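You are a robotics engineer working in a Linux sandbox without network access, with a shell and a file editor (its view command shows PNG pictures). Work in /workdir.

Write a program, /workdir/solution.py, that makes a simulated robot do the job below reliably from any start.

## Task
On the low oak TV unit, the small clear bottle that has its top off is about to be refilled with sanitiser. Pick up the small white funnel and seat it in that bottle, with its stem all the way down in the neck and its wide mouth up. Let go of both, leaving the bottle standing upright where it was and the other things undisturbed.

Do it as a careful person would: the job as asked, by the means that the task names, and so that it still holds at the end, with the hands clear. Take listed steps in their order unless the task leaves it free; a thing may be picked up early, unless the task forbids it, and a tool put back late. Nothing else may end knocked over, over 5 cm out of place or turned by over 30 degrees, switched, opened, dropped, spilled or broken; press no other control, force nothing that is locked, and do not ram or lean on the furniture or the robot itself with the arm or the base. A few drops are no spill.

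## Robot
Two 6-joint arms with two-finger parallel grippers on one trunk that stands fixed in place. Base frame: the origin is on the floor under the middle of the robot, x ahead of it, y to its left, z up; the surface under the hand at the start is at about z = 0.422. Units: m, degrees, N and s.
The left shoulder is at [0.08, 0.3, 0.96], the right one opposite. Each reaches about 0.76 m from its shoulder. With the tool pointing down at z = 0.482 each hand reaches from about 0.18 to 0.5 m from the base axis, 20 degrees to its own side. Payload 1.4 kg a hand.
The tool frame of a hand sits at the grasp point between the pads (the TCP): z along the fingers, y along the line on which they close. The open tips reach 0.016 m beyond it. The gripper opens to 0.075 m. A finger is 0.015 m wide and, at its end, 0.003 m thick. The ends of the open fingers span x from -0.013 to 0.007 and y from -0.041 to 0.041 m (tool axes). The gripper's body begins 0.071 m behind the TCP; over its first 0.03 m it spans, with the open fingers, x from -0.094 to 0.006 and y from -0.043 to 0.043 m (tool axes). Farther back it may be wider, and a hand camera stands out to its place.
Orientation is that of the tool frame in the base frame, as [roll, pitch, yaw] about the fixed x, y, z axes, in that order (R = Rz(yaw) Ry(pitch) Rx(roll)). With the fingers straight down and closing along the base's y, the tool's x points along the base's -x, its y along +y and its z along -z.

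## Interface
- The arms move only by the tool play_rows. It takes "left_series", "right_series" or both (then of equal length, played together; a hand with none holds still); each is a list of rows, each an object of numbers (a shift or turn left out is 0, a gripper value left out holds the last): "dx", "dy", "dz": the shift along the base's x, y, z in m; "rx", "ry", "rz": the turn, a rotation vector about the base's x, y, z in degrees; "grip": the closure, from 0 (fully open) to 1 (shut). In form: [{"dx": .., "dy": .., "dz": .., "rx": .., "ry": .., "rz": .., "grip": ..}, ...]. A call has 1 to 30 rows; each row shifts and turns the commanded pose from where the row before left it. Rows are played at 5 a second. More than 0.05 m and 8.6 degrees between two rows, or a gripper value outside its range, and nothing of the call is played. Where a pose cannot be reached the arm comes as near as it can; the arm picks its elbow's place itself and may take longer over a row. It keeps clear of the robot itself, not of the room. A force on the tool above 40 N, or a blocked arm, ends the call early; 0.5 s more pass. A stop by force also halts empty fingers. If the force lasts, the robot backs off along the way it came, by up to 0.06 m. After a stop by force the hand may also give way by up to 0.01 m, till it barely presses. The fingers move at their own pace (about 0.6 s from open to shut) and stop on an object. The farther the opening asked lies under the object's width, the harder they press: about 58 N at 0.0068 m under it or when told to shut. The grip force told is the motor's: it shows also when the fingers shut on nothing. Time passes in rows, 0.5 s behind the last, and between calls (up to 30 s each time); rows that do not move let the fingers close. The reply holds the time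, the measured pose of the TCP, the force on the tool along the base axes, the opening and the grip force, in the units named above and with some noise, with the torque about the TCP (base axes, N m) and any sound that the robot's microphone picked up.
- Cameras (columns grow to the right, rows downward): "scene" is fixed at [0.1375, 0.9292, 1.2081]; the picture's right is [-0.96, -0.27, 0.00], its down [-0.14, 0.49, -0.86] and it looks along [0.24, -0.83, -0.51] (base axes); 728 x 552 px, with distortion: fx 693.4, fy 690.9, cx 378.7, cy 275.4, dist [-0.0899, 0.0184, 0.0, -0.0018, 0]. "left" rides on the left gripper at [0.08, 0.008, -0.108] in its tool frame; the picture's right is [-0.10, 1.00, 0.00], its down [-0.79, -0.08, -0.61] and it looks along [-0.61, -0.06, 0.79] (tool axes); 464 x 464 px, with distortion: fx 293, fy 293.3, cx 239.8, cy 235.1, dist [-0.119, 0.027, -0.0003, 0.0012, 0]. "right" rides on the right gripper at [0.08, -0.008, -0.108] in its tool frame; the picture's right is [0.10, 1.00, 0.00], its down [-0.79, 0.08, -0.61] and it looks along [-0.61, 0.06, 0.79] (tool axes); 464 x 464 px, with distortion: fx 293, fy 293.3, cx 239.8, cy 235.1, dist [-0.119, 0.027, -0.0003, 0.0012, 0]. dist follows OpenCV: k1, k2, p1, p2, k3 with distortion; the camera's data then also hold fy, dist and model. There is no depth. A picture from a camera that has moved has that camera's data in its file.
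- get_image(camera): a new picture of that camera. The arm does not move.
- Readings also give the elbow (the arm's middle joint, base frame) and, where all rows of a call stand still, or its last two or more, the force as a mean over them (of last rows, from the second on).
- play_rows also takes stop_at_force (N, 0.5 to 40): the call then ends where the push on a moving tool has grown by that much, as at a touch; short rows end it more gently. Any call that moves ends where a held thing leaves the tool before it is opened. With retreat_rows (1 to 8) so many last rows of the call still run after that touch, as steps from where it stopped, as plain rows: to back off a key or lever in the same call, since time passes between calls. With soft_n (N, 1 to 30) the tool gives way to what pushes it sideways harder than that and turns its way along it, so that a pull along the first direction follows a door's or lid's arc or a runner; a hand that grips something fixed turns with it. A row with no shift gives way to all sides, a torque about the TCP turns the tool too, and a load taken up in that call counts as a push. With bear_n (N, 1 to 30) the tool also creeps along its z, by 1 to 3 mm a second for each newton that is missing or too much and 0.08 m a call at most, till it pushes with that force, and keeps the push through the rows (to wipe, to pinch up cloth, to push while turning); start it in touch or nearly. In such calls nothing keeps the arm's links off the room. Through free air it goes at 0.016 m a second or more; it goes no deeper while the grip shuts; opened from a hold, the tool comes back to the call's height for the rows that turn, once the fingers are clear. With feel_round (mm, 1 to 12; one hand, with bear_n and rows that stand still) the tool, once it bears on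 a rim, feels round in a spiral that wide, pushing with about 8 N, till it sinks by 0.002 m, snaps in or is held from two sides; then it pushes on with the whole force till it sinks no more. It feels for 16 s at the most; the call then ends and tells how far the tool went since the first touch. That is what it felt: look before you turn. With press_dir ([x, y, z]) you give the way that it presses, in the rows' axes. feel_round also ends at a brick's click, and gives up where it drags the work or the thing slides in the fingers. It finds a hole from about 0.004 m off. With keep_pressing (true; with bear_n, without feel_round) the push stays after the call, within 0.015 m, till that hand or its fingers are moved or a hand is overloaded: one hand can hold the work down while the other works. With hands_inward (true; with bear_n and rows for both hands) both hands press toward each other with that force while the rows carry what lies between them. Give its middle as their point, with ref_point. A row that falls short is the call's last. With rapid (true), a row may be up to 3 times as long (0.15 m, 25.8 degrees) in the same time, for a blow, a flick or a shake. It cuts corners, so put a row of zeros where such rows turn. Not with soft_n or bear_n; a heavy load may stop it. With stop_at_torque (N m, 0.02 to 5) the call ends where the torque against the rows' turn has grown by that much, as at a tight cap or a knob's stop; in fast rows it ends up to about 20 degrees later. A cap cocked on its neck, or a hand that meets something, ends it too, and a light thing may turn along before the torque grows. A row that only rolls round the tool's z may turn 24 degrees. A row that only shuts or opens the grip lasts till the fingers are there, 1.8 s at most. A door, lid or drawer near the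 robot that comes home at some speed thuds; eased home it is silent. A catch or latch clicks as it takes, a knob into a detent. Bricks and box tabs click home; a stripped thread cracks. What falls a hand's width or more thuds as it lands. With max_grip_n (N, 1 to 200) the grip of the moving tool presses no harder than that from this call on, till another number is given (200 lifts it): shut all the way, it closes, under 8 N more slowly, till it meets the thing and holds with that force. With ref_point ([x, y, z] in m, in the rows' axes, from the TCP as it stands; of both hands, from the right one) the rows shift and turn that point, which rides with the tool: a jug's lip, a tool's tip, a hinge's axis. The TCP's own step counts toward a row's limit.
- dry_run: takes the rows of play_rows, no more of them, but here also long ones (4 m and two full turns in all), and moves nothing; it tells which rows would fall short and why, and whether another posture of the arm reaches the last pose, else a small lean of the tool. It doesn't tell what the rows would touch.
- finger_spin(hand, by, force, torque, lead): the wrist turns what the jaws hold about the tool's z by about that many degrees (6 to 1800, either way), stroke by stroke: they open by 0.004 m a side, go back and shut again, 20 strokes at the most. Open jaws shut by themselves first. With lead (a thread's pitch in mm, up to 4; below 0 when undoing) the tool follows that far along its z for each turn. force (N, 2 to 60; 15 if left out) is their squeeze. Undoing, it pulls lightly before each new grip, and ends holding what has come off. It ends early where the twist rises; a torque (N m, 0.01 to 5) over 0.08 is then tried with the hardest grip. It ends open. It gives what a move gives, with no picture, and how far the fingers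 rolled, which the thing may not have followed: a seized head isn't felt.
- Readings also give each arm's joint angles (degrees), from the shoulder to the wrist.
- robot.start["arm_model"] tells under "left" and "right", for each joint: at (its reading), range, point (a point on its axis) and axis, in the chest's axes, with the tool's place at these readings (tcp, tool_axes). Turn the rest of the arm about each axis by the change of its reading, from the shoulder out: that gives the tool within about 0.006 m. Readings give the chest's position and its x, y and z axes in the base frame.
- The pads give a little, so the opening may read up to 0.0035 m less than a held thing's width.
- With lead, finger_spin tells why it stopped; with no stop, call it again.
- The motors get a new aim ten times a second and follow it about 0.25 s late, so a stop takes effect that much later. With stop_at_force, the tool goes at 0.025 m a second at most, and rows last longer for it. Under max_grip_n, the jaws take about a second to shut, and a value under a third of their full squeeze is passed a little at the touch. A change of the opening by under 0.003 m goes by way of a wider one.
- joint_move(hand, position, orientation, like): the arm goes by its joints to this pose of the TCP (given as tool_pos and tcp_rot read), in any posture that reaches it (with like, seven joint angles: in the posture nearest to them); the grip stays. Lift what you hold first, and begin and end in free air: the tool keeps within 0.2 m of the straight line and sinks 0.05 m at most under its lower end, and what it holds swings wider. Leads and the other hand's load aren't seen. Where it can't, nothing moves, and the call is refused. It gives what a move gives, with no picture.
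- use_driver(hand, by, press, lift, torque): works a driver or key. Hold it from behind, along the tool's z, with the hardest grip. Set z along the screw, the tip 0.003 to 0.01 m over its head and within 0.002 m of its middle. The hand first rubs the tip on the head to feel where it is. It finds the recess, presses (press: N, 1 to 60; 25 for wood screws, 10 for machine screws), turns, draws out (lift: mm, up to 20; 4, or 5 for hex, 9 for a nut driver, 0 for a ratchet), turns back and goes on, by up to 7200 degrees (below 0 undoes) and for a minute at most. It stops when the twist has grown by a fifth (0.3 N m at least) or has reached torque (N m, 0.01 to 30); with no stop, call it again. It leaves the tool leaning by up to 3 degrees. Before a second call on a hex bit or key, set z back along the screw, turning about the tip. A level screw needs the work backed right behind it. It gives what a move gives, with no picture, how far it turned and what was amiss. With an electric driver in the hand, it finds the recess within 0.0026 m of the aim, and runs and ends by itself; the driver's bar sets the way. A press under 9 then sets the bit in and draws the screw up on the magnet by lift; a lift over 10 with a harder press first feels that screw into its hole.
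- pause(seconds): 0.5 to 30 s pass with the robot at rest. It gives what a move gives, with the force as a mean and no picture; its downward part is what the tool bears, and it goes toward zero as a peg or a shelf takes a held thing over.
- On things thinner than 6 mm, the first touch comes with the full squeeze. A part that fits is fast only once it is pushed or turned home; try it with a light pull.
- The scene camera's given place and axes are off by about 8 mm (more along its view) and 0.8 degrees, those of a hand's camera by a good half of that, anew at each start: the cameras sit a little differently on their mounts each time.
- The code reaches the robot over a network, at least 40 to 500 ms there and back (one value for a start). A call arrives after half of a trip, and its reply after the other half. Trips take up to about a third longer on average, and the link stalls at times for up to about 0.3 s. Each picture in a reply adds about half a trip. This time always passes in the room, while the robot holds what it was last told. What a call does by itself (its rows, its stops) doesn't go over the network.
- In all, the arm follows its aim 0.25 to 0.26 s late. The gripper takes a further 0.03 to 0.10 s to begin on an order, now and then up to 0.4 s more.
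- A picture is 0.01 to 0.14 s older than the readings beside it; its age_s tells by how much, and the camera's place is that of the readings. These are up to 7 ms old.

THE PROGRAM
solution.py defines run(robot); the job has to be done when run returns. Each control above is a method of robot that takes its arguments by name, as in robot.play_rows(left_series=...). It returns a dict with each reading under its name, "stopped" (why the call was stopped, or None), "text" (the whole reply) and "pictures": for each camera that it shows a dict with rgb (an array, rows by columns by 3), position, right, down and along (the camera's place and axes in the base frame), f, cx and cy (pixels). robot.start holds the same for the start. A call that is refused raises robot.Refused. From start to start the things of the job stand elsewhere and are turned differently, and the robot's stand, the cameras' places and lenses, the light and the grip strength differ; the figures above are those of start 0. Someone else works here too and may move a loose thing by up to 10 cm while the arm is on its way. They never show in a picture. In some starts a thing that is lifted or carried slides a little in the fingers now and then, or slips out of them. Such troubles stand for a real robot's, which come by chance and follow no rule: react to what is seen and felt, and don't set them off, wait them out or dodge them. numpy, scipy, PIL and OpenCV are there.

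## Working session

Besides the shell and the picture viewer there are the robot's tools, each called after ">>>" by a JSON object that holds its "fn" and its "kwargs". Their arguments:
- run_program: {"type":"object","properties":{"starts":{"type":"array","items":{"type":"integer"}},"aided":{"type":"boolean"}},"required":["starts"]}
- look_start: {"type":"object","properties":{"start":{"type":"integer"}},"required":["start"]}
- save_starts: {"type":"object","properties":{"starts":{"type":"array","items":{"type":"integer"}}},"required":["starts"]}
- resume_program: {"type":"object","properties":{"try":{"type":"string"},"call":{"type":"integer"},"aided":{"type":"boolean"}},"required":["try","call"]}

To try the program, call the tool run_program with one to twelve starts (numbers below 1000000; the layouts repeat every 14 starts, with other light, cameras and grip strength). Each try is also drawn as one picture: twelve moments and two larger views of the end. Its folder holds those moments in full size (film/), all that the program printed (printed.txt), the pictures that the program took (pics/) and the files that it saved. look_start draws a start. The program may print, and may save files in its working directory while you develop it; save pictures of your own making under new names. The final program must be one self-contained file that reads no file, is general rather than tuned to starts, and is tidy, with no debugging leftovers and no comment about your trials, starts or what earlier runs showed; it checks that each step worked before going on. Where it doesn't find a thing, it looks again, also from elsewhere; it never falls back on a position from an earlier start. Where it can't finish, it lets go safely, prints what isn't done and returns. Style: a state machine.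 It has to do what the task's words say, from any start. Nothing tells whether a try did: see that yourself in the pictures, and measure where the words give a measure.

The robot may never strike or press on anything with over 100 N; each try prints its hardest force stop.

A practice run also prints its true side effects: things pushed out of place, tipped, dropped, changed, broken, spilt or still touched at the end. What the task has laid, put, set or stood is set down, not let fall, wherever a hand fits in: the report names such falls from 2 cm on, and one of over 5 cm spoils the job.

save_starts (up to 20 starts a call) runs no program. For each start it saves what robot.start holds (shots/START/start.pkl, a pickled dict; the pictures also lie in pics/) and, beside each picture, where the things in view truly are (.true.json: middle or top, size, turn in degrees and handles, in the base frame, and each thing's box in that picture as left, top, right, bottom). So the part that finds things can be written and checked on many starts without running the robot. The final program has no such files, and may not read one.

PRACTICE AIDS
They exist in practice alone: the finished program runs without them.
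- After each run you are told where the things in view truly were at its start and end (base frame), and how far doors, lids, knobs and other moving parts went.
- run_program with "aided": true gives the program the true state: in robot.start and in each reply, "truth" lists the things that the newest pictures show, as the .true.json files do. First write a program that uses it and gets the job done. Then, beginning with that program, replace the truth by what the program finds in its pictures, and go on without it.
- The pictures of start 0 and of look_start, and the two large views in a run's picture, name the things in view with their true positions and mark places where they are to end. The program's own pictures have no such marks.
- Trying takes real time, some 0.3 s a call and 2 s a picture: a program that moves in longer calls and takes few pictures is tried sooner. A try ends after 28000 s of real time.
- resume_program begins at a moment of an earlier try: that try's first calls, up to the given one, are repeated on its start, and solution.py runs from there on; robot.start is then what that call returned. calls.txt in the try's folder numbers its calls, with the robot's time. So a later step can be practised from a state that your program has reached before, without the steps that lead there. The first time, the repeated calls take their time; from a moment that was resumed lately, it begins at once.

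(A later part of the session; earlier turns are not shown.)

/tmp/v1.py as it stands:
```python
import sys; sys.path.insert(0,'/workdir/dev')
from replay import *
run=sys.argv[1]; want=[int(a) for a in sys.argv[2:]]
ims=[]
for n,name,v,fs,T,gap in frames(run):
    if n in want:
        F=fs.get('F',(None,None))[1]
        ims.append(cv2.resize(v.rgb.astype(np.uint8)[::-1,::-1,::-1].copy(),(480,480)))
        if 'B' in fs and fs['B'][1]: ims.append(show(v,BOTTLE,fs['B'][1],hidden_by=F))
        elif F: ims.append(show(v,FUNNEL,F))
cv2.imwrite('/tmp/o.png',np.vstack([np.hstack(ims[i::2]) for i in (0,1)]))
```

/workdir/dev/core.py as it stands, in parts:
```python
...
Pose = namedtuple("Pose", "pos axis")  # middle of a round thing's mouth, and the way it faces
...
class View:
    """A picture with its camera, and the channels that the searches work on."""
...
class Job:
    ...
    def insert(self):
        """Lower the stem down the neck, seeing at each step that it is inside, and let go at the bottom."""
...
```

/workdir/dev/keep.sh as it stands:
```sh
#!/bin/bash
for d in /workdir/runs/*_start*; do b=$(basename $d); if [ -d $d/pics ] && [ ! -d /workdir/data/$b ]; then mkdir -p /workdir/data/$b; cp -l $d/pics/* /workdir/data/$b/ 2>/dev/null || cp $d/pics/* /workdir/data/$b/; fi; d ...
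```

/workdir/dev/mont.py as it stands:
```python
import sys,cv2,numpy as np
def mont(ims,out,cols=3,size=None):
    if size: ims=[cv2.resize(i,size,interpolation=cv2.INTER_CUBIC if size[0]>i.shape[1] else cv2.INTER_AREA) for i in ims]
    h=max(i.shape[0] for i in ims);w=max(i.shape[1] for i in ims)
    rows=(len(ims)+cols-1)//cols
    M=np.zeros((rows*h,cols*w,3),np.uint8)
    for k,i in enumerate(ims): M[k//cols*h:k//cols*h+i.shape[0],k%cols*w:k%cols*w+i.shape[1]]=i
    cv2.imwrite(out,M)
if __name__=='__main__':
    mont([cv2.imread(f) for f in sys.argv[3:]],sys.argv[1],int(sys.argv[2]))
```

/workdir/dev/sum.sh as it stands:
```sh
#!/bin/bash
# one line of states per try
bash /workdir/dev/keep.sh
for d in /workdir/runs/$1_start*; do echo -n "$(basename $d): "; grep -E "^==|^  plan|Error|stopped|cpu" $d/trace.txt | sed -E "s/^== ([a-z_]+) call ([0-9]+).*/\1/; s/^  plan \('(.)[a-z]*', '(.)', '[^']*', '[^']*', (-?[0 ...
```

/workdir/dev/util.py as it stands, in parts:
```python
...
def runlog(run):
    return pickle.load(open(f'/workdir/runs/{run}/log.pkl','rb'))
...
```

>>> {"fn": "run_program", "kwargs": {"starts": [11,8,14,15,16,18,19,21], "aided": true}}

```text
start 11: the program ran to its end; ended at 164 s after 84 calls; force stops 0; side effects: none; picture: runs/010_start11/film.png
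truly, at the start (base frame, m): small funnel middle [0.426, 0.028, 0.445], turned -70.0 degrees; small white-topped spray bottle middle [0.626, -0.129, 0.467], turned -176.0 degrees; large black pump head middle [0.409, -0.158, 0.654], slid to -0.0 (shut 0.0, open 0.014); large black pump top middle [0.405, -0.163, 0.531], turned 165.0 degrees; small pink pump middle [0.565, -0.005, 0.533], slid to -0.0 (shut 0.0, open 0.006); large black-topped pump bottle middle [0.405, -0.163, 0.52], turned 165.0 degrees; pink pump top middle [0.561, -0.001, 0.474], turned -41.0 degrees; pink spray button middle [0.623, 0.057, 0.533], slid to -0.0 (shut 0.0, open 0.005); clear spray cover middle [0.623, 0.057, 0.529], turned -35.0 degrees; pink spray top middle [0.623, 0.057, 0.475], turned -35.0 degrees; small pink-topped lotion bottle middle [0.561, -0.001, 0.467], turned -41.0 degrees; small pink-topped spray bottle middle [0.623, 0.057, 0.467], turned -35.0 degrees
truly, at the end (base frame, m): small funnel middle [0.626, -0.129, 0.515], turned -125.0 degrees; small white-topped spray bottle middle [0.626, -0.129, 0.467], turned -176.0 degrees; large black pump head middle [0.409, -0.158, 0.654], slid to -0.0 (shut 0.0, open 0.014); large black pump top middle [0.405, -0.163, 0.531], turned 165.0 degrees; large black-topped pump bottle middle [0.405, -0.163, 0.52], turned 165.0 degrees
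truly, parts that move: large black pump head slides from 0 (shut) to 14 (open) mm: -0 at the start, -0 to -0 on the way, -0 at the end; small pink pump slides from 0 (shut) to 6 (open) mm: -0 at the start, -0 to -0 on the way, -0 at the end; pink spray button slides from 0 (shut) to 5 (open) mm: -0 at the start, -0 to -0 on the way, -0 at the end; white spray button slides from 0 (shut) to 5 (open) mm: -0 at the start, -0 to -0 on the way, -0 at the end
Done: the funnel is seated in the bottle.

start 8: the program ran to its end; ended at 205 s after 81 calls; force stops 0; side effects: none; picture: runs/010_start8/film.png
truly, at the start (base frame, m): small funnel middle [0.423, -0.023, 0.445], turned -144.0 degrees; small white-topped spray bottle middle [0.557, -0.091, 0.467], turned -59.0 degrees; large black pump head middle [0.373, -0.193, 0.654], slid to -0.0 (shut 0.0, open 0.014); large black pump top middle [0.37, -0.199, 0.531], turned 165.0 degrees; large black-topped pump bottle middle [0.37, -0.199, 0.52], turned 165.0 degrees; small pink pump middle [0.529, -0.04, 0.533], slid to -0.0 (shut 0.0, open 0.006); pink spray button middle [0.587, 0.022, 0.533], slid to -0.0 (shut 0.0, open 0.005); clear spray cover middle [0.587, 0.022, 0.529], turned -35.0 degrees; pink pump top middle [0.525, -0.037, 0.474], turned -41.0 degrees; pink spray top middle [0.587, 0.022, 0.475], turned -35.0 degrees; small pink-topped lotion bottle middle [0.525, -0.037, 0.467], turned -41.0 degrees; small pink-topped spray bottle middle [0.587, 0.022, 0.467], turned -35.0 degrees; white spray button middle [0.69, 0.057, 0.432], slid to -0.0 (shut 0.0, open 0.005); clear spray cover middle [0.693, 0.054, 0.432], turned -135.0 degrees
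truly, at the end (base frame, m): small funnel middle [0.557, -0.091, 0.515], turned 130.0 degrees; small white-topped spray bottle middle [0.556, -0.091, 0.467], turned -59.0 degrees; large black pump head middle [0.373, -0.193, 0.654], slid to -0.0 (shut 0.0, open 0.014); large black pump top middle [0.37, -0.199, 0.531], turned 165.0 degrees; large black-topped pump bottle middle [0.37, -0.199, 0.52], turned 165.0 degrees
truly, parts that move: large black pump head slides from 0 (shut) to 14 (open) mm: -0 at the start, -0 to -0 on the way, -0 at the end; small pink pump slides from 0 (shut) to 6 (open) mm: -0 at the start, -0 to -0 on the way, -0 at the end; pink spray button slides from 0 (shut) to 5 (open) mm: -0 at the start, -0 to -0 on the way, -0 at the end; white spray button slides from 0 (shut) to 5 (open) mm: -0 at the start, -0 to -0 on the way, -0 at the end
Done: the funnel is seated in the bottle.

start 14: the program ran to its end; ended at 126 s after 55 calls; force stops 0; side effects: none; picture: runs/010_start14/film.png
truly, at the start (base frame, m): small funnel middle [0.536, 0.137, 0.445], turned -7.0 degrees; small white-topped spray bottle middle [0.486, -0.017, 0.467], turned -60.0 degrees; large black pump head middle [0.409, -0.158, 0.654], slid to -0.0 (shut 0.0, open 0.014); large black pump top middle [0.405, -0.163, 0.531], turned 165.0 degrees; large black-topped pump bottle middle [0.405, -0.163, 0.52], turned 165.0 degrees; small pink pump middle [0.565, -0.005, 0.533], slid to -0.0 (shut 0.0, open 0.006); pink pump top middle [0.561, -0.001, 0.474], turned -41.0 degrees; small pink-topped lotion bottle middle [0.561, -0.001, 0.467], turned -41.0 degrees; small pink-topped spray bottle middle [0.623, 0.057, 0.467],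 turned -35.0 degrees
truly, at the end (base frame, m): small funnel middle [0.486, -0.017, 0.515], turned 8.0 degrees; small white-topped spray bottle middle [0.486, -0.017, 0.467], turned -60.0 degrees; large black pump head middle [0.409, -0.158, 0.654], slid to -0.0 (shut 0.0, open 0.014); large black pump top middle [0.405, -0.163, 0.531], turned 165.0 degrees; large black-topped pump bottle middle [0.405, -0.163, 0.52], turned 165.0 degrees
truly, parts that move: large black pump head slides from 0 (shut) to 14 (open) mm: -0 at the start, -0 to -0 on the way, -0 at the end; small pink pump slides from 0 (shut) to 6 (open) mm: -0 at the start, -0 to -0 on the way, -0 at the end; pink spray button slides from 0 (shut) to 5 (open) mm: -0 at the start, -0 to -0 on the way, -0 at the end; white spray button slides from 0 (shut) to 5 (open) mm: -0 at the start, -0 to -0 on the way, -0 at the end
Done: the funnel is seated in the bottle.

start 15: the program ran to its end; ended at 175 s after 80 calls; force stops 0; side effects: none; picture: runs/010_start15/film.png
truly, at the start (base frame, m): small funnel middle [0.474, 0.052, 0.445], turned 33.0 degrees; small white-topped spray bottle middle [0.354, -0.067, 0.467], turned 18.0 degrees; large black pump head middle [0.409, -0.158, 0.654], slid to -0.0 (shut 0.0, open 0.014); large black pump top middle [0.405, -0.163, 0.531], turned 165.0 degrees; small pink pump middle [0.565, -0.005, 0.533], slid to -0.0 (shut 0.0, open 0.006); pink spray button middle [0.623, 0.057, 0.533], slid to -0.0 (shut 0.0, open 0.005); clear spray cover middle [0.623, 0.057, 0.529], turned -35.0 degrees; pink pump top middle [0.561, -0.001, 0.474], turned -41.0 degrees; large black-topped pump bottle middle [0.405, -0.163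, 0.52], turned 165.0 degrees; pink spray top middle [0.623, 0.057, 0.475], turned -35.0 degrees; small pink-topped lotion bottle middle [0.561, -0.001, 0.467], turned -41.0 degrees; small pink-topped spray bottle middle [0.623, 0.057, 0.467], turned -35.0 degrees; white spray button middle [0.725, 0.092, 0.432], slid to -0.0 (shut 0.0, open 0.005); clear spray cover middle [0.728, 0.089, 0.432], turned -135.0 degrees
truly, at the end (base frame, m): small funnel middle [0.354, -0.067, 0.515], turned -4.0 degrees; small white-topped spray bottle middle [0.354, -0.067, 0.467], turned 18.0 degrees; large black pump head middle [0.409, -0.158, 0.654], slid to -0.0 (shut 0.0, open 0.014); large black pump top middle [0.405, -0.163, 0.531], turned 165.0 degrees; large black-topped pump bottle middle [0.405, -0.163, 0.52], turned 165.0 degrees
truly, parts that move: large black pump head slides from 0 (shut) to 14 (open) mm: -0 at the start, -0 to -0 on the way, -0 at the end; small pink pump slides from 0 (shut) to 6 (open) mm: -0 at the start, -0 to -0 on the way, -0 at the end; pink spray button slides from 0 (shut) to 5 (open) mm: -0 at the start, -0 to -0 on the way, -0 at the end; white spray button slides from 0 (shut) to 5 (open) mm: -0 at the start, -0 to -0 on the way, -0 at the end
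Done: the funnel is seated in the bottle.

start 16: the program ran to its end; ended at 636 s after 217 calls; force stops 0; side effects: funnel tipped; picture: runs/010_start16/film.png
truly, at the start (base frame, m): small funnel middle [0.53, 0.112, 0.445], turned 147.0 degrees; small white-topped spray bottle middle [0.621, -0.085, 0.467], turned 98.0 degrees; large black pump head middle [0.409, -0.158, 0.654], slid to -0.0 (shut 0.0, open 0.014); large black pump top middle [0.405, -0.163, 0.531], turned 165.0 degrees; large black-topped pump bottle middle [0.405, -0.163, 0.52], turned 165.0 degrees; small pink pump middle [0.565, -0.005, 0.533], slid to -0.0 (shut 0.0, open 0.006); pink pump top middle [0.561, -0.001, 0.474], turned -41.0 degrees; small pink-topped lotion bottle middle [0.561, -0.001, 0.467], turned -41.0 degrees; pink spray button middle [0.623, 0.057, 0.533], slid to -0.0 (shut 0.0, open 0.005); clear spray cover middle [0.623, 0.057, 0.529], turned -35.0 degrees; pink spray top middle [0.623, 0.057, 0.475], turned -35.0 degrees; small pink-topped spray bottle middle [0.623, 0.057, 0.467], turned -35.0 degrees
truly, at the end (base frame, m): small funnel middle [0.522, -0.168, 0.435], turned -23.0 degrees; small white-topped spray bottle middle [0.622, -0.086, 0.467], turned 95.0 degrees; large black pump head middle [0.409, -0.158, 0.654], slid to -0.0 (shut 0.0, open 0.014); large black pump top middle [0.405, -0.163, 0.531], turned 165.0 degrees; large black-topped pump bottle middle [0.405, -0.163, 0.52], turned 165.0 degrees
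truly, parts that move: large black pump head slides from 0 (shut) to 14 (open) mm: -0 at the start, -0 to -0 on the way, -0 at the end; small pink pump slides from 0 (shut) to 6 (open) mm: -0 at the start, -0 to -0 on the way, -0 at the end; pink spray button slides from 0 (shut) to 5 (open) mm: -0 at the start, -0 to -0 on the way, -0 at the end; white spray button slides from 0 (shut) to 5 (open) mm: -0 at the start, -0 to -0 on the way, -0 at the end
Not done: the funnel is not seated in the bottle, as no hand can take it there.

start 18: the program ran to its end; ended at 112 s after 52 calls; force stops 0; side effects: none; picture: runs/010_start18/film.png
truly, at the start (base frame, m): small funnel middle [0.589, 0.19, 0.445], turned -132.0 degrees; small white-topped spray bottle middle [0.453, -0.035, 0.467], turned -133.0 degrees; large black pump head middle [0.409, -0.158, 0.654], slid to -0.0 (shut 0.0, open 0.014); large black pump top middle [0.405, -0.163, 0.531], turned 165.0 degrees; large black-topped pump bottle middle [0.405, -0.163, 0.52], turned 165.0 degrees; small pink pump middle [0.565, -0.005, 0.533], slid to -0.0 (shut 0.0, open 0.006); pink pump top middle [0.561, -0.001, 0.474], turned -41.0 degrees; pink spray button middle [0.623, 0.057, 0.533], slid to -0.0 (shut 0.0, open 0.005); small pink-topped lotion bottle middle [0.561, -0.001, 0.467], turned -41.0 degrees; clear spray cover middle [0.623, 0.057, 0.529], turned -35.0 degrees; pink spray top middle [0.623, 0.057, 0.475], turned -35.0 degrees; small pink-topped spray bottle middle [0.623, 0.057, 0.467], turned -35.0 degrees
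truly, at the end (base frame, m): small funnel middle [0.453, -0.035, 0.515], turned -176.0 degrees; small white-topped spray bottle middle [0.453, -0.035, 0.467], turned -133.0 degrees; large black pump head middle [0.409, -0.158, 0.654], slid to -0.0 (shut 0.0, open 0.014); large black pump top middle [0.405, -0.163, 0.531], turned 165.0 degrees; large black-topped pump bottle middle [0.405, -0.163, 0.52], turned 165.0 degrees
truly, parts that move: large black pump head slides from 0 (shut) to 14 (open) mm: -0 at the start, -0 to -0 on the way, -0 at the end; small pink pump slides from 0 (shut) to 6 (open) mm: -0 at the start, -0 to -0 on the way, -0 at the end; pink spray button slides from 0 (shut) to 5 (open) mm: -0 at the start, -0 to -0 on the way, -0 at the end; white spray button slides from 0 (shut) to 5 (open) mm: -0 at the start, -0 to -0 on the way, -0 at the end
Done: the funnel is seated in the bottle.

start 19: the program ran to its end; ended at 128 s after 64 calls; force stops 0; side effects: none; picture: runs/010_start19/film.png
truly, at the start (base frame, m): small funnel middle [0.444, 0.035, 0.445], turned 91.0 degrees; small white-topped spray bottle middle [0.541, -0.094, 0.467], turned 49.0 degrees; large black pump head middle [0.373, -0.193, 0.654], slid to -0.0 (shut 0.0, open 0.014); large black pump top middle [0.37, -0.199, 0.531], turned 165.0 degrees; large black-topped pump bottle middle [0.37, -0.199, 0.52], turned 165.0 degrees; small pink pump middle [0.529, -0.04, 0.533], slid to -0.0 (shut 0.0, open 0.006); pink pump top middle [0.525, -0.037, 0.474], turned -41.0 degrees; small pink-topped lotion bottle middle [0.525, -0.037, 0.467], turned -41.0 degrees; pink spray button middle [0.587, 0.022, 0.533], slid to -0.0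 (shut 0.0, open 0.005); clear spray cover middle [0.587, 0.022, 0.529], turned -35.0 degrees; pink spray top middle [0.587, 0.022, 0.475], turned -35.0 degrees; small pink-topped spray bottle middle [0.587, 0.022, 0.467], turned -35.0 degrees
truly, at the end (base frame, m): small funnel middle [0.541, -0.094, 0.515], turned 149.0 degrees; small white-topped spray bottle middle [0.541, -0.094, 0.467], turned 49.0 degrees; large black pump head middle [0.373, -0.193, 0.654], slid to -0.0 (shut 0.0, open 0.014); large black pump top middle [0.37, -0.199, 0.531], turned 165.0 degrees; large black-topped pump bottle middle [0.37, -0.199, 0.52], turned 165.0 degrees; small pink pump middle [0.529, -0.04, 0.533], slid to -0.0 (shut 0.0, open 0.006)
truly, parts that move: large black pump head slides from 0 (shut) to 14 (open) mm: -0 at the start, -0 to -0 on the way, -0 at the end; small pink pump slides from 0 (shut) to 6 (open) mm: -0 at the start, -0 to -0 on the way, -0 at the end; pink spray button slides from 0 (shut) to 5 (open) mm: -0 at the start, -0 to -0 on the way, -0 at the end; white spray button slides from 0 (shut) to 5 (open) mm: -0 at the start, -0 to -0 on the way, -0 at the end
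Done: the funnel is seated in the bottle.

start 21: the program ran to its end; ended at 126 s after 65 calls; force stops 0; side effects: none; picture: runs/010_start21/film.png
truly, at the start (base frame, m): small funnel middle [0.602, 0.188, 0.445], turned -130.0 degrees; small white-topped spray bottle middle [0.499, 0.015, 0.467], turned -10.0 degrees; large black pump head middle [0.409, -0.158, 0.654], slid to -0.0 (shut 0.0, open 0.014); large black pump top middle [0.405, -0.163, 0.531], turned 165.0 degrees; large black-topped pump bottle middle [0.405, -0.163, 0.52], turned 165.0 degrees; small pink pump middle [0.565, -0.005, 0.533], slid to -0.0 (shut 0.0, open 0.006); pink pump top middle [0.561, -0.001, 0.474], turned -41.0 degrees; pink spray button middle [0.623, 0.057, 0.533], slid to -0.0 (shut 0.0, open 0.005); clear spray cover middle [0.623, 0.057, 0.529], turned -35.0 degrees; small pink-topped lotion bottle middle [0.561, -0.001, 0.467], turned -41.0 degrees; pink spray top middle [0.623, 0.057, 0.475], turned -35.0 degrees
truly, at the end (base frame, m): small funnel middle [0.498, 0.015, 0.515], turned -134.0 degrees; small white-topped spray bottle middle [0.499, 0.015, 0.467], turned -10.0 degrees; large black pump head middle [0.409, -0.158, 0.654], slid to -0.0 (shut 0.0, open 0.014); large black pump top middle [0.405, -0.163, 0.531], turned 165.0 degrees; large black-topped pump bottle middle [0.405, -0.163, 0.52], turned 165.0 degrees
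truly, parts that move: large black pump head slides from 0 (shut) to 14 (open) mm: -0 at the start, -0 to -0 on the way, -0 at the end; small pink pump slides from 0 (shut) to 6 (open) mm: -0 at the start, -0 to -0 on the way, -0 at the end; pink spray button slides from 0 (shut) to 5 (open) mm: -0 at the start, -0 to -0 on the way, -0 at the end; white spray button slides from 0 (shut) to 5 (open) mm: -0 at the start, -0 to -0 on the way, -0 at the end
Done: the funnel is seated in the bottle.
```

```bash
cd /workdir; bash dev/sum.sh 010; grep -v follow runs/010_start16/trace.txt | cut -c1-190 | awk 'NR>8' | grep -vE "^  cost" | head -150
```

```text
010_start11: survey choose (rA46>538) approach reach (rA46>538) grip carry align insert align insert check finish cpu 43 t=155
010_start14: survey choose (lA30>538) approach reach (lA30>538) grip carry align insert check finish cpu 34 t=120
010_start15: survey choose (lA42>538) approach reach (lA42>538) grip carry align recover choose (lA42>535) carry align insert check finish cpu 42 t=169
010_start16: survey choose (lA38>469) approach reach (lA38>469) survey choose (lB18>469) approach reach (lB18>469) grip carry set_down survey choose (rA50>538) approach reach (rA42>538) grip carry align recover choose (rA41>531) carry   stopped why   File "solution.py", line 550, in play     raise Stopped(reply["stopped"]) <run_path>.Stopped: stopped in row 9 (right hand): the held thing left the tool; the commanded pose is now the measured one recover choose (rA41>531) carry recover check survey choose (none) survey choose (none) survey choose (none) survey choose (none) give_up cpu 304 t=604
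010_start18: survey choose (lA42>538) approach reach (lA42>538) grip carry align insert check finish cpu 40 t=107
010_start19: survey choose (rA34>538) approach reach (rA30>538) grip carry align insert check finish cpu 39 t=123
010_start21: survey choose (lA46>538) approach reach (lA42>538) grip carry align insert check finish cpu 37 t=120
010_start8: survey choose (rA38>538) approach reach (rA38>538) survey choose (rA48>538) approach reach (rA48>538) grip carry align insert check finish cpu 74 t=200
  plan ('left', 'A', '[-3.2 0.0 2.6]', '[-61.6 0.0 -78.8]', 38, '[452.7 49.2 469.5][0.0 0.0]')
  #17 track F 0.92 [529.6 113.4 458.3][-0.0 -0.0] d[0.3 1.4 0.0]  TF[530, 112, 445] t0 TB[621, -85] t0
  #19 track F 0.13 [535.4 117.7 457.9][0.9 1.3] d[5.8 4.4 -0.4]  TF[600, 139, 435] t67 TB[621, -85] t0
== survey call 23 t=81 left [484.2 133.4 580.9] gap 75.0 held None
  room F [584.6 133.1 444.2]<yaw -153 tilt 67> B [623.8 -87.4 513.0][0.0 0.0] ['[626.0 56.5 546.0]', '[562.4 -1.9 546.0]', '[408.6 -159.9 622.0]', '[408.6 -159.9 672.0]', '[658.5 85.0 546.0]
== choose call 34 t=103 left [310.8 329.5 801.2] gap 75.0 held None
  plan ('left', 'B', '[1.6 -20.4 17.6]', '[-26.2 -53.0 -80.7]', 18, '[455.6 46.3 469.5][0.0 0.0]')
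== approach call 34 t=103 left [310.8 329.5 801.2] gap 75.0 held None
  #36 find_near F 0.95 [580.0 129.3 429.3]<yaw -160 tilt 65> d[-4.6 -3.8 -14.8]  TF[600, 139, 435] t67 TB[621, -85] t0
== reach call 36 t=138 left [543.0 157.9 541.7] gap 75.0 held None
  plan ('left', 'B', '[1.6 -20.4 17.6]', '[-26.2 -53.0 -80.7]', 18, '[455.9 44.2 469.5][0.0 0.0]')
  #40 track F 0.96 [584.2 131.0 430.4]<yaw -160 tilt 67> d[-0.6 0.0 -0.2]  TF[600, 139, 435] t67 TB[621, -85] t0
  #42 track F 0.89 [584.6 131.5 430.4]<yaw -161 tilt 67> d[-0.3 0.2 -0.2]  TF[600, 139, 435] t67 TB[621, -85] t0
  #44 track F 0.84 [583.5 129.0 430.3]<yaw -161 tilt 68> d[-1.4 -2.5 -0.1]  TF[600, 139, 435] t67 TB[621, -85] t0
  #46 track F 0.74 [583.3 131.3 429.9]<yaw -161 tilt 67> d[-0.0 2.3 -0.5]  TF[600, 139, 435] t67 TB[621, -85] t0
== grip call 46 t=162 left [581.2 145.6 451.3] gap 21.4 held None
  grip miss [2.0 2.1 0.3]
  #52 track F 0.77 [583.5 131.1 430.1]<yaw -161 tilt 68> d[0.1 -0.2 0.2]  TF[600, 139, 435] t67 TB[621, -85] t0
  grip miss [-0.6 1.0 -0.3]
  #54 track F 0.71 [583.4 131.4 430.1]<yaw -161 tilt 68> d[-0.1 0.2 0.0]  TF[600, 139, 435] t67 TB[621, -85] t0
  grip miss [0.5 0.0 -0.6]
  shut gap 0.0039
  #58 track F 0.74 [583.3 131.4 451.2]<yaw -164 tilt 63> d[-0.5 -0.5 0.9]  TF[599, 139, 454] t62 TB[621, -85] t0
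== carry call 58 t=177 left [582.9 148.2 471.3] gap 3.9 held [1.3 -20.5 16.2]<yaw -123 tilt 149>
  #61 track F 0.75 [438.3 59.4 550.0][1.3 2.1] d[-0.4 -0.7 -0.9]  TF[436, 59, 536] t6 TB[621, -85] t0
== set_down call 61 t=187 left [429.3 84.0 556.4] gap 3.9 held [2.2 -20.7 17.1]<yaw -128 tilt 149>
  #63 track F 0.69 [457.9 45.1 487.6][-0.5 0.8] d[-0.8 0.3 0.7]  TF[458, 46, 473] t4 TB[621, -85] t0
  #65 track F 0.79 [457.8 44.0 464.9][0.0 -0.5] d[0.8 -0.5 -0.5]  TF[457, 46, 451] t3 TB[621, -85] t0
  #67 track F 0.79 [461.3 42.8 459.3][1.8 0.1] d[-0.2 0.2 0.4]  TF[459, 44, 446] t4 TB[621, -85] t0
== survey call 71 t=211 left [431.0 87.1 540.0] gap 74.9 held None
  room F [461.7 47.8 469.5][0.0 0.0] B [626.3 -82.0 513.0][0.0 0.0] ['[633.5 62.6 546.0]', '[565.8 1.3 546.0]', '[397.9 -156.9 622.0]', '[397.9 -156.9 672.0]', '[657.7 41.8 546.0]'] (-46, np
== choose call 82 t=233 left [312.1 330.9 800.3] gap 74.9 held None
  plan ('right', 'A', '[-3.2 0.0 2.6]', '[-76.6 0.0 -64.3]', 50, '[626.3 -82.0 538.5][0.0 0.0]')
== approach call 83 t=265 right [279.4 -300.2 799.9] gap 75.0 held None
  #85 find_near F 0.96 [462.8 44.9 466.1][-3.7 -3.7] d[1.1 -2.9 -3.4]  TF[458, 42, 445] t0 TB[621, -85] t0
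== reach call 85 t=270 right [424.7 30.4 545.9] gap 75.0 held None
  plan ('right', 'A', '[-3.2 0.0 2.6]', '[-66.9 0.0 -74.3]', 42, '[622.2 -90.0 538.5][0.0 0.0]')
  #89 track F 0.94 [457.5 38.7 463.3][-0.0 0.2] d[0.0 -1.0 0.3]  TF[458, 42, 445] t0 TB[621, -85] t0
  #91 track F 0.89 [458.1 39.9 463.2][-0.1 -0.1] d[0.6 0.9 -0.1]  TF[458, 42, 445] t0 TB[621, -85] t0
  #93 track F 0.81 [458.1 40.5 463.7][-0.3 -0.0] d[0.1 0.7 0.6]  TF[458, 42, 445] t0 TB[621, -85] t0
  #95 track F 0.76 [458.3 40.7 463.9][-0.1 -0.3] d[0.3 0.2 0.3]  TF[458, 42, 445] t0 TB[621, -85] t0
== grip call 95 t=285 right [454.5 39.2 463.4] gap 60.9 held None
  grip miss [-0.2 0.1 -0.3]
  shut gap 0.0457
  #99 track F 0.84 [456.1 38.3 480.5][-0.5 -0.2] d[0.0 0.5 -0.0]  TF[455, 39, 462] t1 TB[621, -85] t0
== carry call 99 t=292 right [452.3 36.4 480.0] gap 44.3 held [-3.5 0.5 2.5]<yaw -180 tilt 139>
  #102 track F 0.88 [591.4 -92.0 617.2][1.2 -4.1] d[1.1 -0.1 0.0]  TF[587, -87, 600] t5 TB[621, -85] t0
  #102 find_near B 0.94 [622.6 -90.3 503.9][1.0 0.6] d[0.5 -0.2 -9.1]  TF[587, -87, 600] t5 TB[621, -85] t0
  #102 track B 0.94 [622.6 -90.3 503.9][1.0 0.6] d[0.0 0.0 -0.0]  TF[587, -87, 600] t5 TB[621, -85] t0
== align call 102 t=301 right [586.1 -92.7 616.8] gap 44.5 held [-4.3 0.3 3.2]<yaw -174 tilt 138>
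  #104 track F 0.94 [623.9 -88.7 583.0][0.2 -4.8] d[-0.1 -0.1 0.5]  TF[620, -86, 566] t5 TB[621, -85] t0
  #104 track B 0.90 [624.4 -85.9 505.4][-0.4 0.0] d[-0.2 3.2 0.8]  TF[620, -86, 566] t5 TB[621, -85] t0
  neck depth -30.1 miss [-0.6 1.2 30.2]
  #106 track F 0.99 [622.9 -87.1 567.2][-0.5 -4.9] d[-0.5 -0.0 0.4]  TF[620, -84, 550] t5 TB[621, -85] t0
  #106 track B 0.90 [625.0 -85.7 505.2][0.2 -0.0] d[0.6 0.2 -0.2]  TF[620, -84, 550] t5 TB[621, -85] t0
  neck depth -14.6 miss [-1.6 2.6 14.8]
  #113 track F 0.98 [625.4 -88.9 560.9][0.0 -4.7] d[0.1 0.0 -0.0]  TF[621, -84, 544] t5 TB[621, -85] t0
  #113 track B 0.92 [626.1 -87.9 505.5][0.2 -0.1] d[1.1 -2.2 0.4]  TF[621, -84, 544] t5 TB[621, -85] t0
  neck depth -7.9 miss [-0.6 2.9 8.1]
  #115 track F 0.99 [625.5 -91.3 561.3][-0.3 -3.9] d[-0.1 0.0 0.0]  TF[622, -87, 544] t4 TB[621, -85] t0
  #115 track B 0.90 [625.7 -87.5 505.3][0.2 -0.1] d[-0.3 0.4 -0.2]  TF[622, -87, 544] t4 TB[621, -85] t0
  neck depth -8.5 miss [0.0 -0.6 8.6]
  #121 track F 0.98 [624.5 -89.8 556.7][0.5 -3.5] d[-0.7 -0.1 0.2]  TF[622, -87, 539] t4 TB[621, -85] t0
  #121 track B 0.89 [625.4 -86.0 505.3][0.3 -0.0] d[-0.4 1.5 0.0]  TF[622, -87, 539] t4 TB[621, -85] t0
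  neck depth -3.8 miss [-1.3 -0.9 3.9]
  #127 track F 0.99 [628.1 -87.8 559.6][0.1 -3.9] d[0.8 0.1 -0.2]  TF[624, -85, 542] t4 TB[621, -85] t0
  #127 track B 0.86 [625.3 -86.0 505.5][0.2 -0.1] d[-0.1 0.0 0.1]  TF[624, -85, 542] t4 TB[621, -85] t0
  neck depth -6.6 miss [2.7 1.4 6.7]
  #133 track F 1.00 [627.5 -88.3 560.9][0.7 -3.6] d[0.1 0.0 -0.0]  TF[623, -85, 543] t4 TB[621, -85] t0
  #133 track B 0.85 [625.5 -86.4 505.8][0.2 -0.1] d[0.1 -0.4 0.3]  TF[623, -85, 543] t4 TB[621, -85] t0
  neck depth -7.6 miss [1.4 1.0 7.7]
== recover call 133 t=340 right [622.7 -89.1 559.7] gap 44.2 held [-4.5 0.2 2.2]<yaw -159 tilt 137>
== choose call 136 t=347 right [608.0 -84.1 653.8] gap 44.2 held [-4.5 0.2 2.2]<yaw -159 tilt 137>
  plan ('right', 'A', '[-4.5 0.2 2.2]', '[-64.0 -23.9 -73.1]', 41, '[625.5 -86.4 531.3][0.2 -0.1]')
== carry call 136 t=347 right [608.0 -84.1 653.8] gap 44.2 held [-4.5 0.2 2.2]<yaw -159 tilt 137>
  stopped why   File "solution.py", line 550, in play
    raise Stopped(reply["stopped"])
<run_path>.Stopped: stopped in row 9 (right hand): the held thing left the tool; the commanded pose is now the measured one

== recover call 137 t=350 right [603.7 -93.9 717.7] gap 33.6 held [-4.5 0.2 2.2]<yaw -159 tilt 137>
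== choose call 140 t=356 right [586.0 -94.4 808.5] gap 0.4 held [-4.5 0.2 2.2]<yaw -159 tilt 137>
  plan ('right', 'A', '[-4.5 0.2 2.2]', '[-64.0 -23.9 -73.1]', 41, '[625.5 -86.4 531.3][0.2 -0.1]')
== carry call 140 t=356 right [586.0 -94.4 808.5] gap 0.4 held [-4.5 0.2 2.2]<yaw -159 tilt 137>
  #142 track F 0.32 [613.5 -103.7 612.8]<yaw 100 tilt 47> d[17.5 -0.6 5.5]  TF[522, -168, 435] t67 TB[622, -86] t0
== recover call 143 t=364 right [593.6 -106.8 606.3] gap 0.4 held [-4.5 0.2 2.2]<yaw -159 tilt 137>
== check call 148 t=374 right [566.3 -118.4 684.4] gap 74.9 held None
  #149 find_near B 0.99 [628.5 -84.7 506.3][-1.3 -1.8] d[3.1 1.7 0.6]  TF[522, -168, 435] t67 TB[622, -86] t0
  #149 track B 0.94 [628.6 -84.7 506.1][-1.4 -2.0] d[0.1 0.1 -0.2]  TF[522, -168, 435] t67 TB[622, -86] t0
  #149 track F 0.29 [604.1 -93.3 511.5]<yaw -161 tilt 64> d[-23.9 -7.7 -20.1]  TF[522, -168, 435] t67 TB[622, -86] t0
  check funnel None bottle [628.6 -84.7 506.1][-1.4 -2.0]
  #151 find_near B 0.00 [636.6 -77.2 493.8][0.0 0.0] d[11.2 9.2 -12.0]  TF[522, -168, 435] t67 TB[622, -86] t0
  #151 track B 0.00 [636.6 -77.2 493.8][0.0 0.0] d[0.0 0.0 0.0]  TF[522, -168, 435] t67 TB[622, -86] t0
  #151 track B 0.00 [628.6 -83.3 505.8][0.0 0.0] d[0.0 0.0 0.0]  TF[522, -168, 435] t67 TB[622, -86] t0
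  #151 track B 0.00 [622.6 -91.3 517.8][0.0 0.0] d[0.0 0.0 0.0]  TF[522, -168, 435] t67 TB[622, -86] t0
  check funnel None bottle None
  #153 find_near B 0.00 [637.5 -76.5 493.8][0.0 0.0] d[12.0 9.9 -12.0]  TF[522, -168, 435] t67 TB[622, -86] t0
  #153 track B 0.00 [637.5 -76.5 493.8][0.0 0.0] d[0.0 0.0 0.0]  TF[522, -168, 435] t67 TB[622, -86] t0
  #153 track B 0.00 [631.1 -82.8 505.8][0.0 0.0] d[0.0 0.0 0.0]  TF[522, -168, 435] t67 TB[622, -86] t0
  #153 track B 0.00 [622.7 -89.2 517.8][0.0 0.0] d[0.0 0.0 0.0]  TF[522, -168, 435] t67 TB[622, -86] t0
  check funnel None bottle None
== survey call 154 t=383 right [545.7 -130.5 738.9] gap 74.9 held None
  room F [533.8 -188.4 444.2]<yaw -60 tilt 67> B [624.0 -86.4 513.0][0.0 0.0] ['[625.2 57.5 546.0]', '[561.8 -1.3 546.0]', '[407.8 -156.6 622.0]', '[407.8 -156.6 672.0]'] (-44, np.float64(0.
== choose call 165 t=404 right [280.7 -299.3 800.2] gap 74.9 held None
  plan None
== survey call 165 t=404 right [280.7 -299.3 800.2] gap 74.9 held None
  room F [536.4 -184.2 444.2]<yaw -60 tilt 67> B [626.5 -83.2 513.0][0.0 0.0] ['[631.4 60.3 546.0]', '[567.3 1.2 546.0]', '[400.6 -162.7 622.0]', '[400.6 -162.7 672.0]'] (-46, np.float64(0.5
== choose call 182 t=471 right [278.7 -301.7 797.7] gap 74.9 held None
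  plan None
== survey call 182 t=471 right [278.7 -301.7 797.7] gap 74.9 held None
  room F [546.2 -180.3 444.2]<yaw -60 tilt 67> B [637.5 -80.9 513.0][0.0 0.0] ['[573.4 3.0 546.0]', '[637.9 61.3 546.0]', '[407.6 -162.6 622.0]', '[407.6 -162.6 672.0]'] (-46, np.float64(0.5
== choose call 199 t=537 right [279.8 -300.6 799.7] gap 74.9 held None
  plan None
== survey call 199 t=537 right [279.8 -300.6 799.7] gap 74.9 held None
  room F [545.9 -184.8 444.2]<yaw -64 tilt 67> B [637.3 -83.3 513.0][0.0 0.0] ['[575.3 1.5 546.0]', '[638.6 60.6 546.0]', '[408.1 -160.4 622.0]', '[408.1 -160.4 672.0]'] (-46, np.float64(0.5
== choose call 216 t=604 right [279.6 -300.3 801.9] gap 74.9 held None
  plan None
== give_up call 216 t=604 right [279.6 -300.3 801.9] gap 74.9 held None
cpu 304
```

```bash
cd /workdir; cat > dev/t_hold.py <<'E'
import sys; sys.path.insert(0,'/workdir/dev')
from util import *
def holds(run):
    L=runlog(run); gap={}; gf={}
    for n,(name,k,r) in enumerate(L['log'],1):
        if name=='play_rows':
            h='left' if 'left_series' in k else 'right'; gap[h]=r[h+'_finger_gap']; gf[h]=r[h+'_grip_force']; t=r['clock']
        elif k['camera']!='scene':
            h=k['camera']; fs=[f for f in L['fits'] if f[0]==n and f[2]=='F' and f[5]]
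            if fs and gap.get(h,1)<.05:
                f=fs[-1]; p=Pose(*f[5]); p0=L['start']['pictures'][h]; R0=Rotation.from_euler('xyz',L['start'][h+'_tcp_rot'],degrees=True).as_matrix()
                v0=View(dict(p0,rgb=np.zeros((8,8,3),np.uint8))); ca=R0.T@v0.axes; cp=(v0.pos-L['start'][h+'_tool_pos'])@R0
                ax=ca@(f[4].T@p.axis); pos=ca@(f[4].T@(p.pos-f[3]))+cp
                yield n,t,gap[h],gf[h],pos,np.degrees(np.arcsin(ax[1])),np.degrees(np.arctan2(-ax[0],-ax[2])),f[6]
if __name__=='__main__':
  for run in sys.argv[1:]:
    rows=list(holds(run))
    if len(sys.argv)==2:
        for n,t,g,gf,pos,side,slant,a in rows: print(n,round(t),round(g*1000,1),gf,pos*1000,'side %.1f slant %.1f  %.2f'%(side,slant,a))
    else: print(run,'gf',rows[-1][3],'gap',[round(r[2]*1000,1) for r in rows[::3]],'side',[round(r[5]) for r in rows[::2]])
E
python3 dev/t_hold.py 010_start16; python3 dev/t_hold.py $(ls runs | grep -E "^0(08|09|10)"); grep -n "left the tool" -r runs/*/trace.txt | cut -c1-80
```

```text
40 154 21.4 0.0 [ 35.9 -45.5  84.6] side -31.9 slant 18.4  0.96
42 157 21.4 0.0 [ 24.  -37.2  53.6] side -31.4 slant 18.1  0.89
44 160 21.4 0.1 [  9.4 -25.2  29.6] side -32.0 slant 17.0  0.84
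46 162 21.4 0.0 [  5.6 -20.4   9.6] side -32.0 slant 18.3  0.74
52 169 21.4 0.1 [  3.  -21.5   9. ] side -31.7 slant 17.9  0.77
54 171 21.4 0.1 [  4.2 -22.5   8.7] side -31.5 slant 18.0  0.71
58 177 3.9 8.5 [  3.3 -22.7   7.9] side -25.5 slant 18.0  0.74
61 187 3.9 3.3 [  4.2 -22.9   8.8] side -23.8 slant 20.1  0.75
63 193 3.9 3.7 [  4.6 -22.7   7.8] side -23.5 slant 20.0  0.69
65 197 3.9 3.0 [  4.3 -23.1   8.8] side -24.0 slant 20.2  0.79
67 200 4.1 3.2 [  4.3 -23.    8.3] side -24.7 slant 22.9  0.79
99 292 44.3 7.2 [-0.5  5.  -2. ] side -0.2 slant 41.1  0.84
102 301 44.5 8.3 [-1.3  4.8 -1.3] side -4.3 slant 41.7  0.88
104 305 44.4 7.0 [-1.6  4.7 -1.7] side -9.2 slant 41.5  0.94
106 307 44.2 4.5 [-1.4  4.7 -2.4] side -13.8 slant 41.2  0.99
113 316 44.2 5.2 [-1.5  4.7 -2.3] side -13.8 slant 41.2  0.98
115 318 44.2 4.6 [-1.4  4.7 -2.4] side -13.8 slant 41.2  0.99
121 326 44.2 4.8 [-1.   4.6 -3. ] side -13.7 slant 41.3  0.98
127 333 44.2 4.8 [-1.4  4.7 -2.4] side -13.8 slant 41.2  0.99
133 340 44.2 5.2 [-1.5  4.7 -2.3] side -13.8 slant 41.2  1.00
142 360 0.4 0.1 [-11.9  -9.3   3.5] side 25.0 slant 69.0  0.32
008_start0 gf 6.4 gap [46.0, 46.0, 45.9, 45.9, 46.0] side [0, 0, 0, 0, 0, 1, 1]
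008_start10 gf 4.2 gap [22.0, 22.0, 3.8, 3.9, 3.9, 3.9, 3.8, 3.8, 3.8] side [-32, -32, -33, -24, -24, -24, -23, -23, -23, -23, -23, -23, -24]
008_start12 gf 8.8 gap [46.0, 46.0, 46.0, 46.0] side [0, 0, 0, 0, 1, 1]
008_start13 gf 7.8 gap [46.6] side [1]
008_start2 gf 7.9 gap [21.4, 21.4, 4.0, 4.0, 44.9, 44.9, 44.9, 44.9, 44.9, 45.1] side [29, 32, 31, 25, 25, 0, 0, 0, 0, 0, 0, 0, 0, 0, 0]
008_start6 gf 3.1 gap [46.8, 46.8, 46.8, 45.8, 45.8, 45.8, 44.0, 44.0, 43.9, 43.9, 43.9] side [0, 0, 0, -1, -1, 1, 1, 1, -1, 2, 2, 2, -2, -2, -3, -3]
009_start10 gf 5.9 gap [22.1, 22.1, 3.3, 3.3, 3.3] side [-32, -32, -33, -22, -22, -22, -22]
009_start11 gf 2.8 gap [45.1, 45.1, 44.9, 45.0, 45.0, 44.9] side [1, 0, 9, 9, 1, 5, 5, 5]
009_start13 gf 5.5 gap [45.2, 45.2, 45.2, 44.5] side [0, 1, 1, 1, 1]
009_start3 gf 7.0 gap [44.6, 44.6, 44.6] side [0, 0, 0, 0, 0]
009_start6 gf 5.2 gap [46.3, 46.6, 46.6, 46.6, 46.6, 46.6, 46.6, 46.6, 46.6, 46.6] side [-1, -1, -1, -1, -1, -1, -1, -1, -1, -1, -2, -1, -1, -1, -2]
009_start9 gf 8.0 gap [46.4, 46.4, 46.4, 46.4, 46.4] side [0, 0, 0, 0, 0, 0, 0, 0]
010_start11 gf 5.8 gap [45.9, 44.7, 44.7, 44.4, 44.4, 44.4] side [0, 4, 4, 4, 4, 9, 9, 9, 9]
010_start14 gf 7.7 gap [46.2, 46.2, 46.2] side [1, 1, 1, 1, 1]
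010_start15 gf 5.1 gap [45.9, 45.9, 45.9, 45.9, 45.9] side [0, 0, 0, 0, 0, 0, 0, 0]
010_start16 gf 0.1 gap [21.4, 21.4, 3.9, 3.9, 44.5, 44.2, 44.2] side [-32, -32, -32, -26, -23, -25, -4, -14, -14, -14, 25]
010_start18 gf 8.2 gap [46.2, 46.2, 46.2] side [0, 0, 0, 0, 0]
010_start19 gf 6.8 gap [45.0, 44.8, 44.8, 44.8] side [1, 1, 1, 1, 1]
010_start21 gf 3.5 gap [46.6, 46.6, 46.6] side [0, 0, 0, 0, 0]
010_start8 gf 6.1 gap [46.6, 46.6, 46.6] side [1, 1, 1, 1, 1]
runs/006_start7/trace.txt:177:  stopped {'why': 'stopped in row 7 (left hand): t
runs/010_start16/trace.txt:170:<run_path>.Stopped: stopped in row 9 (right hand)
```

```bash
cd /workdir; python3 /tmp/v1.py 010_start16 99 106 133 2>&1 | tail -3
```

```text
(no output)
```

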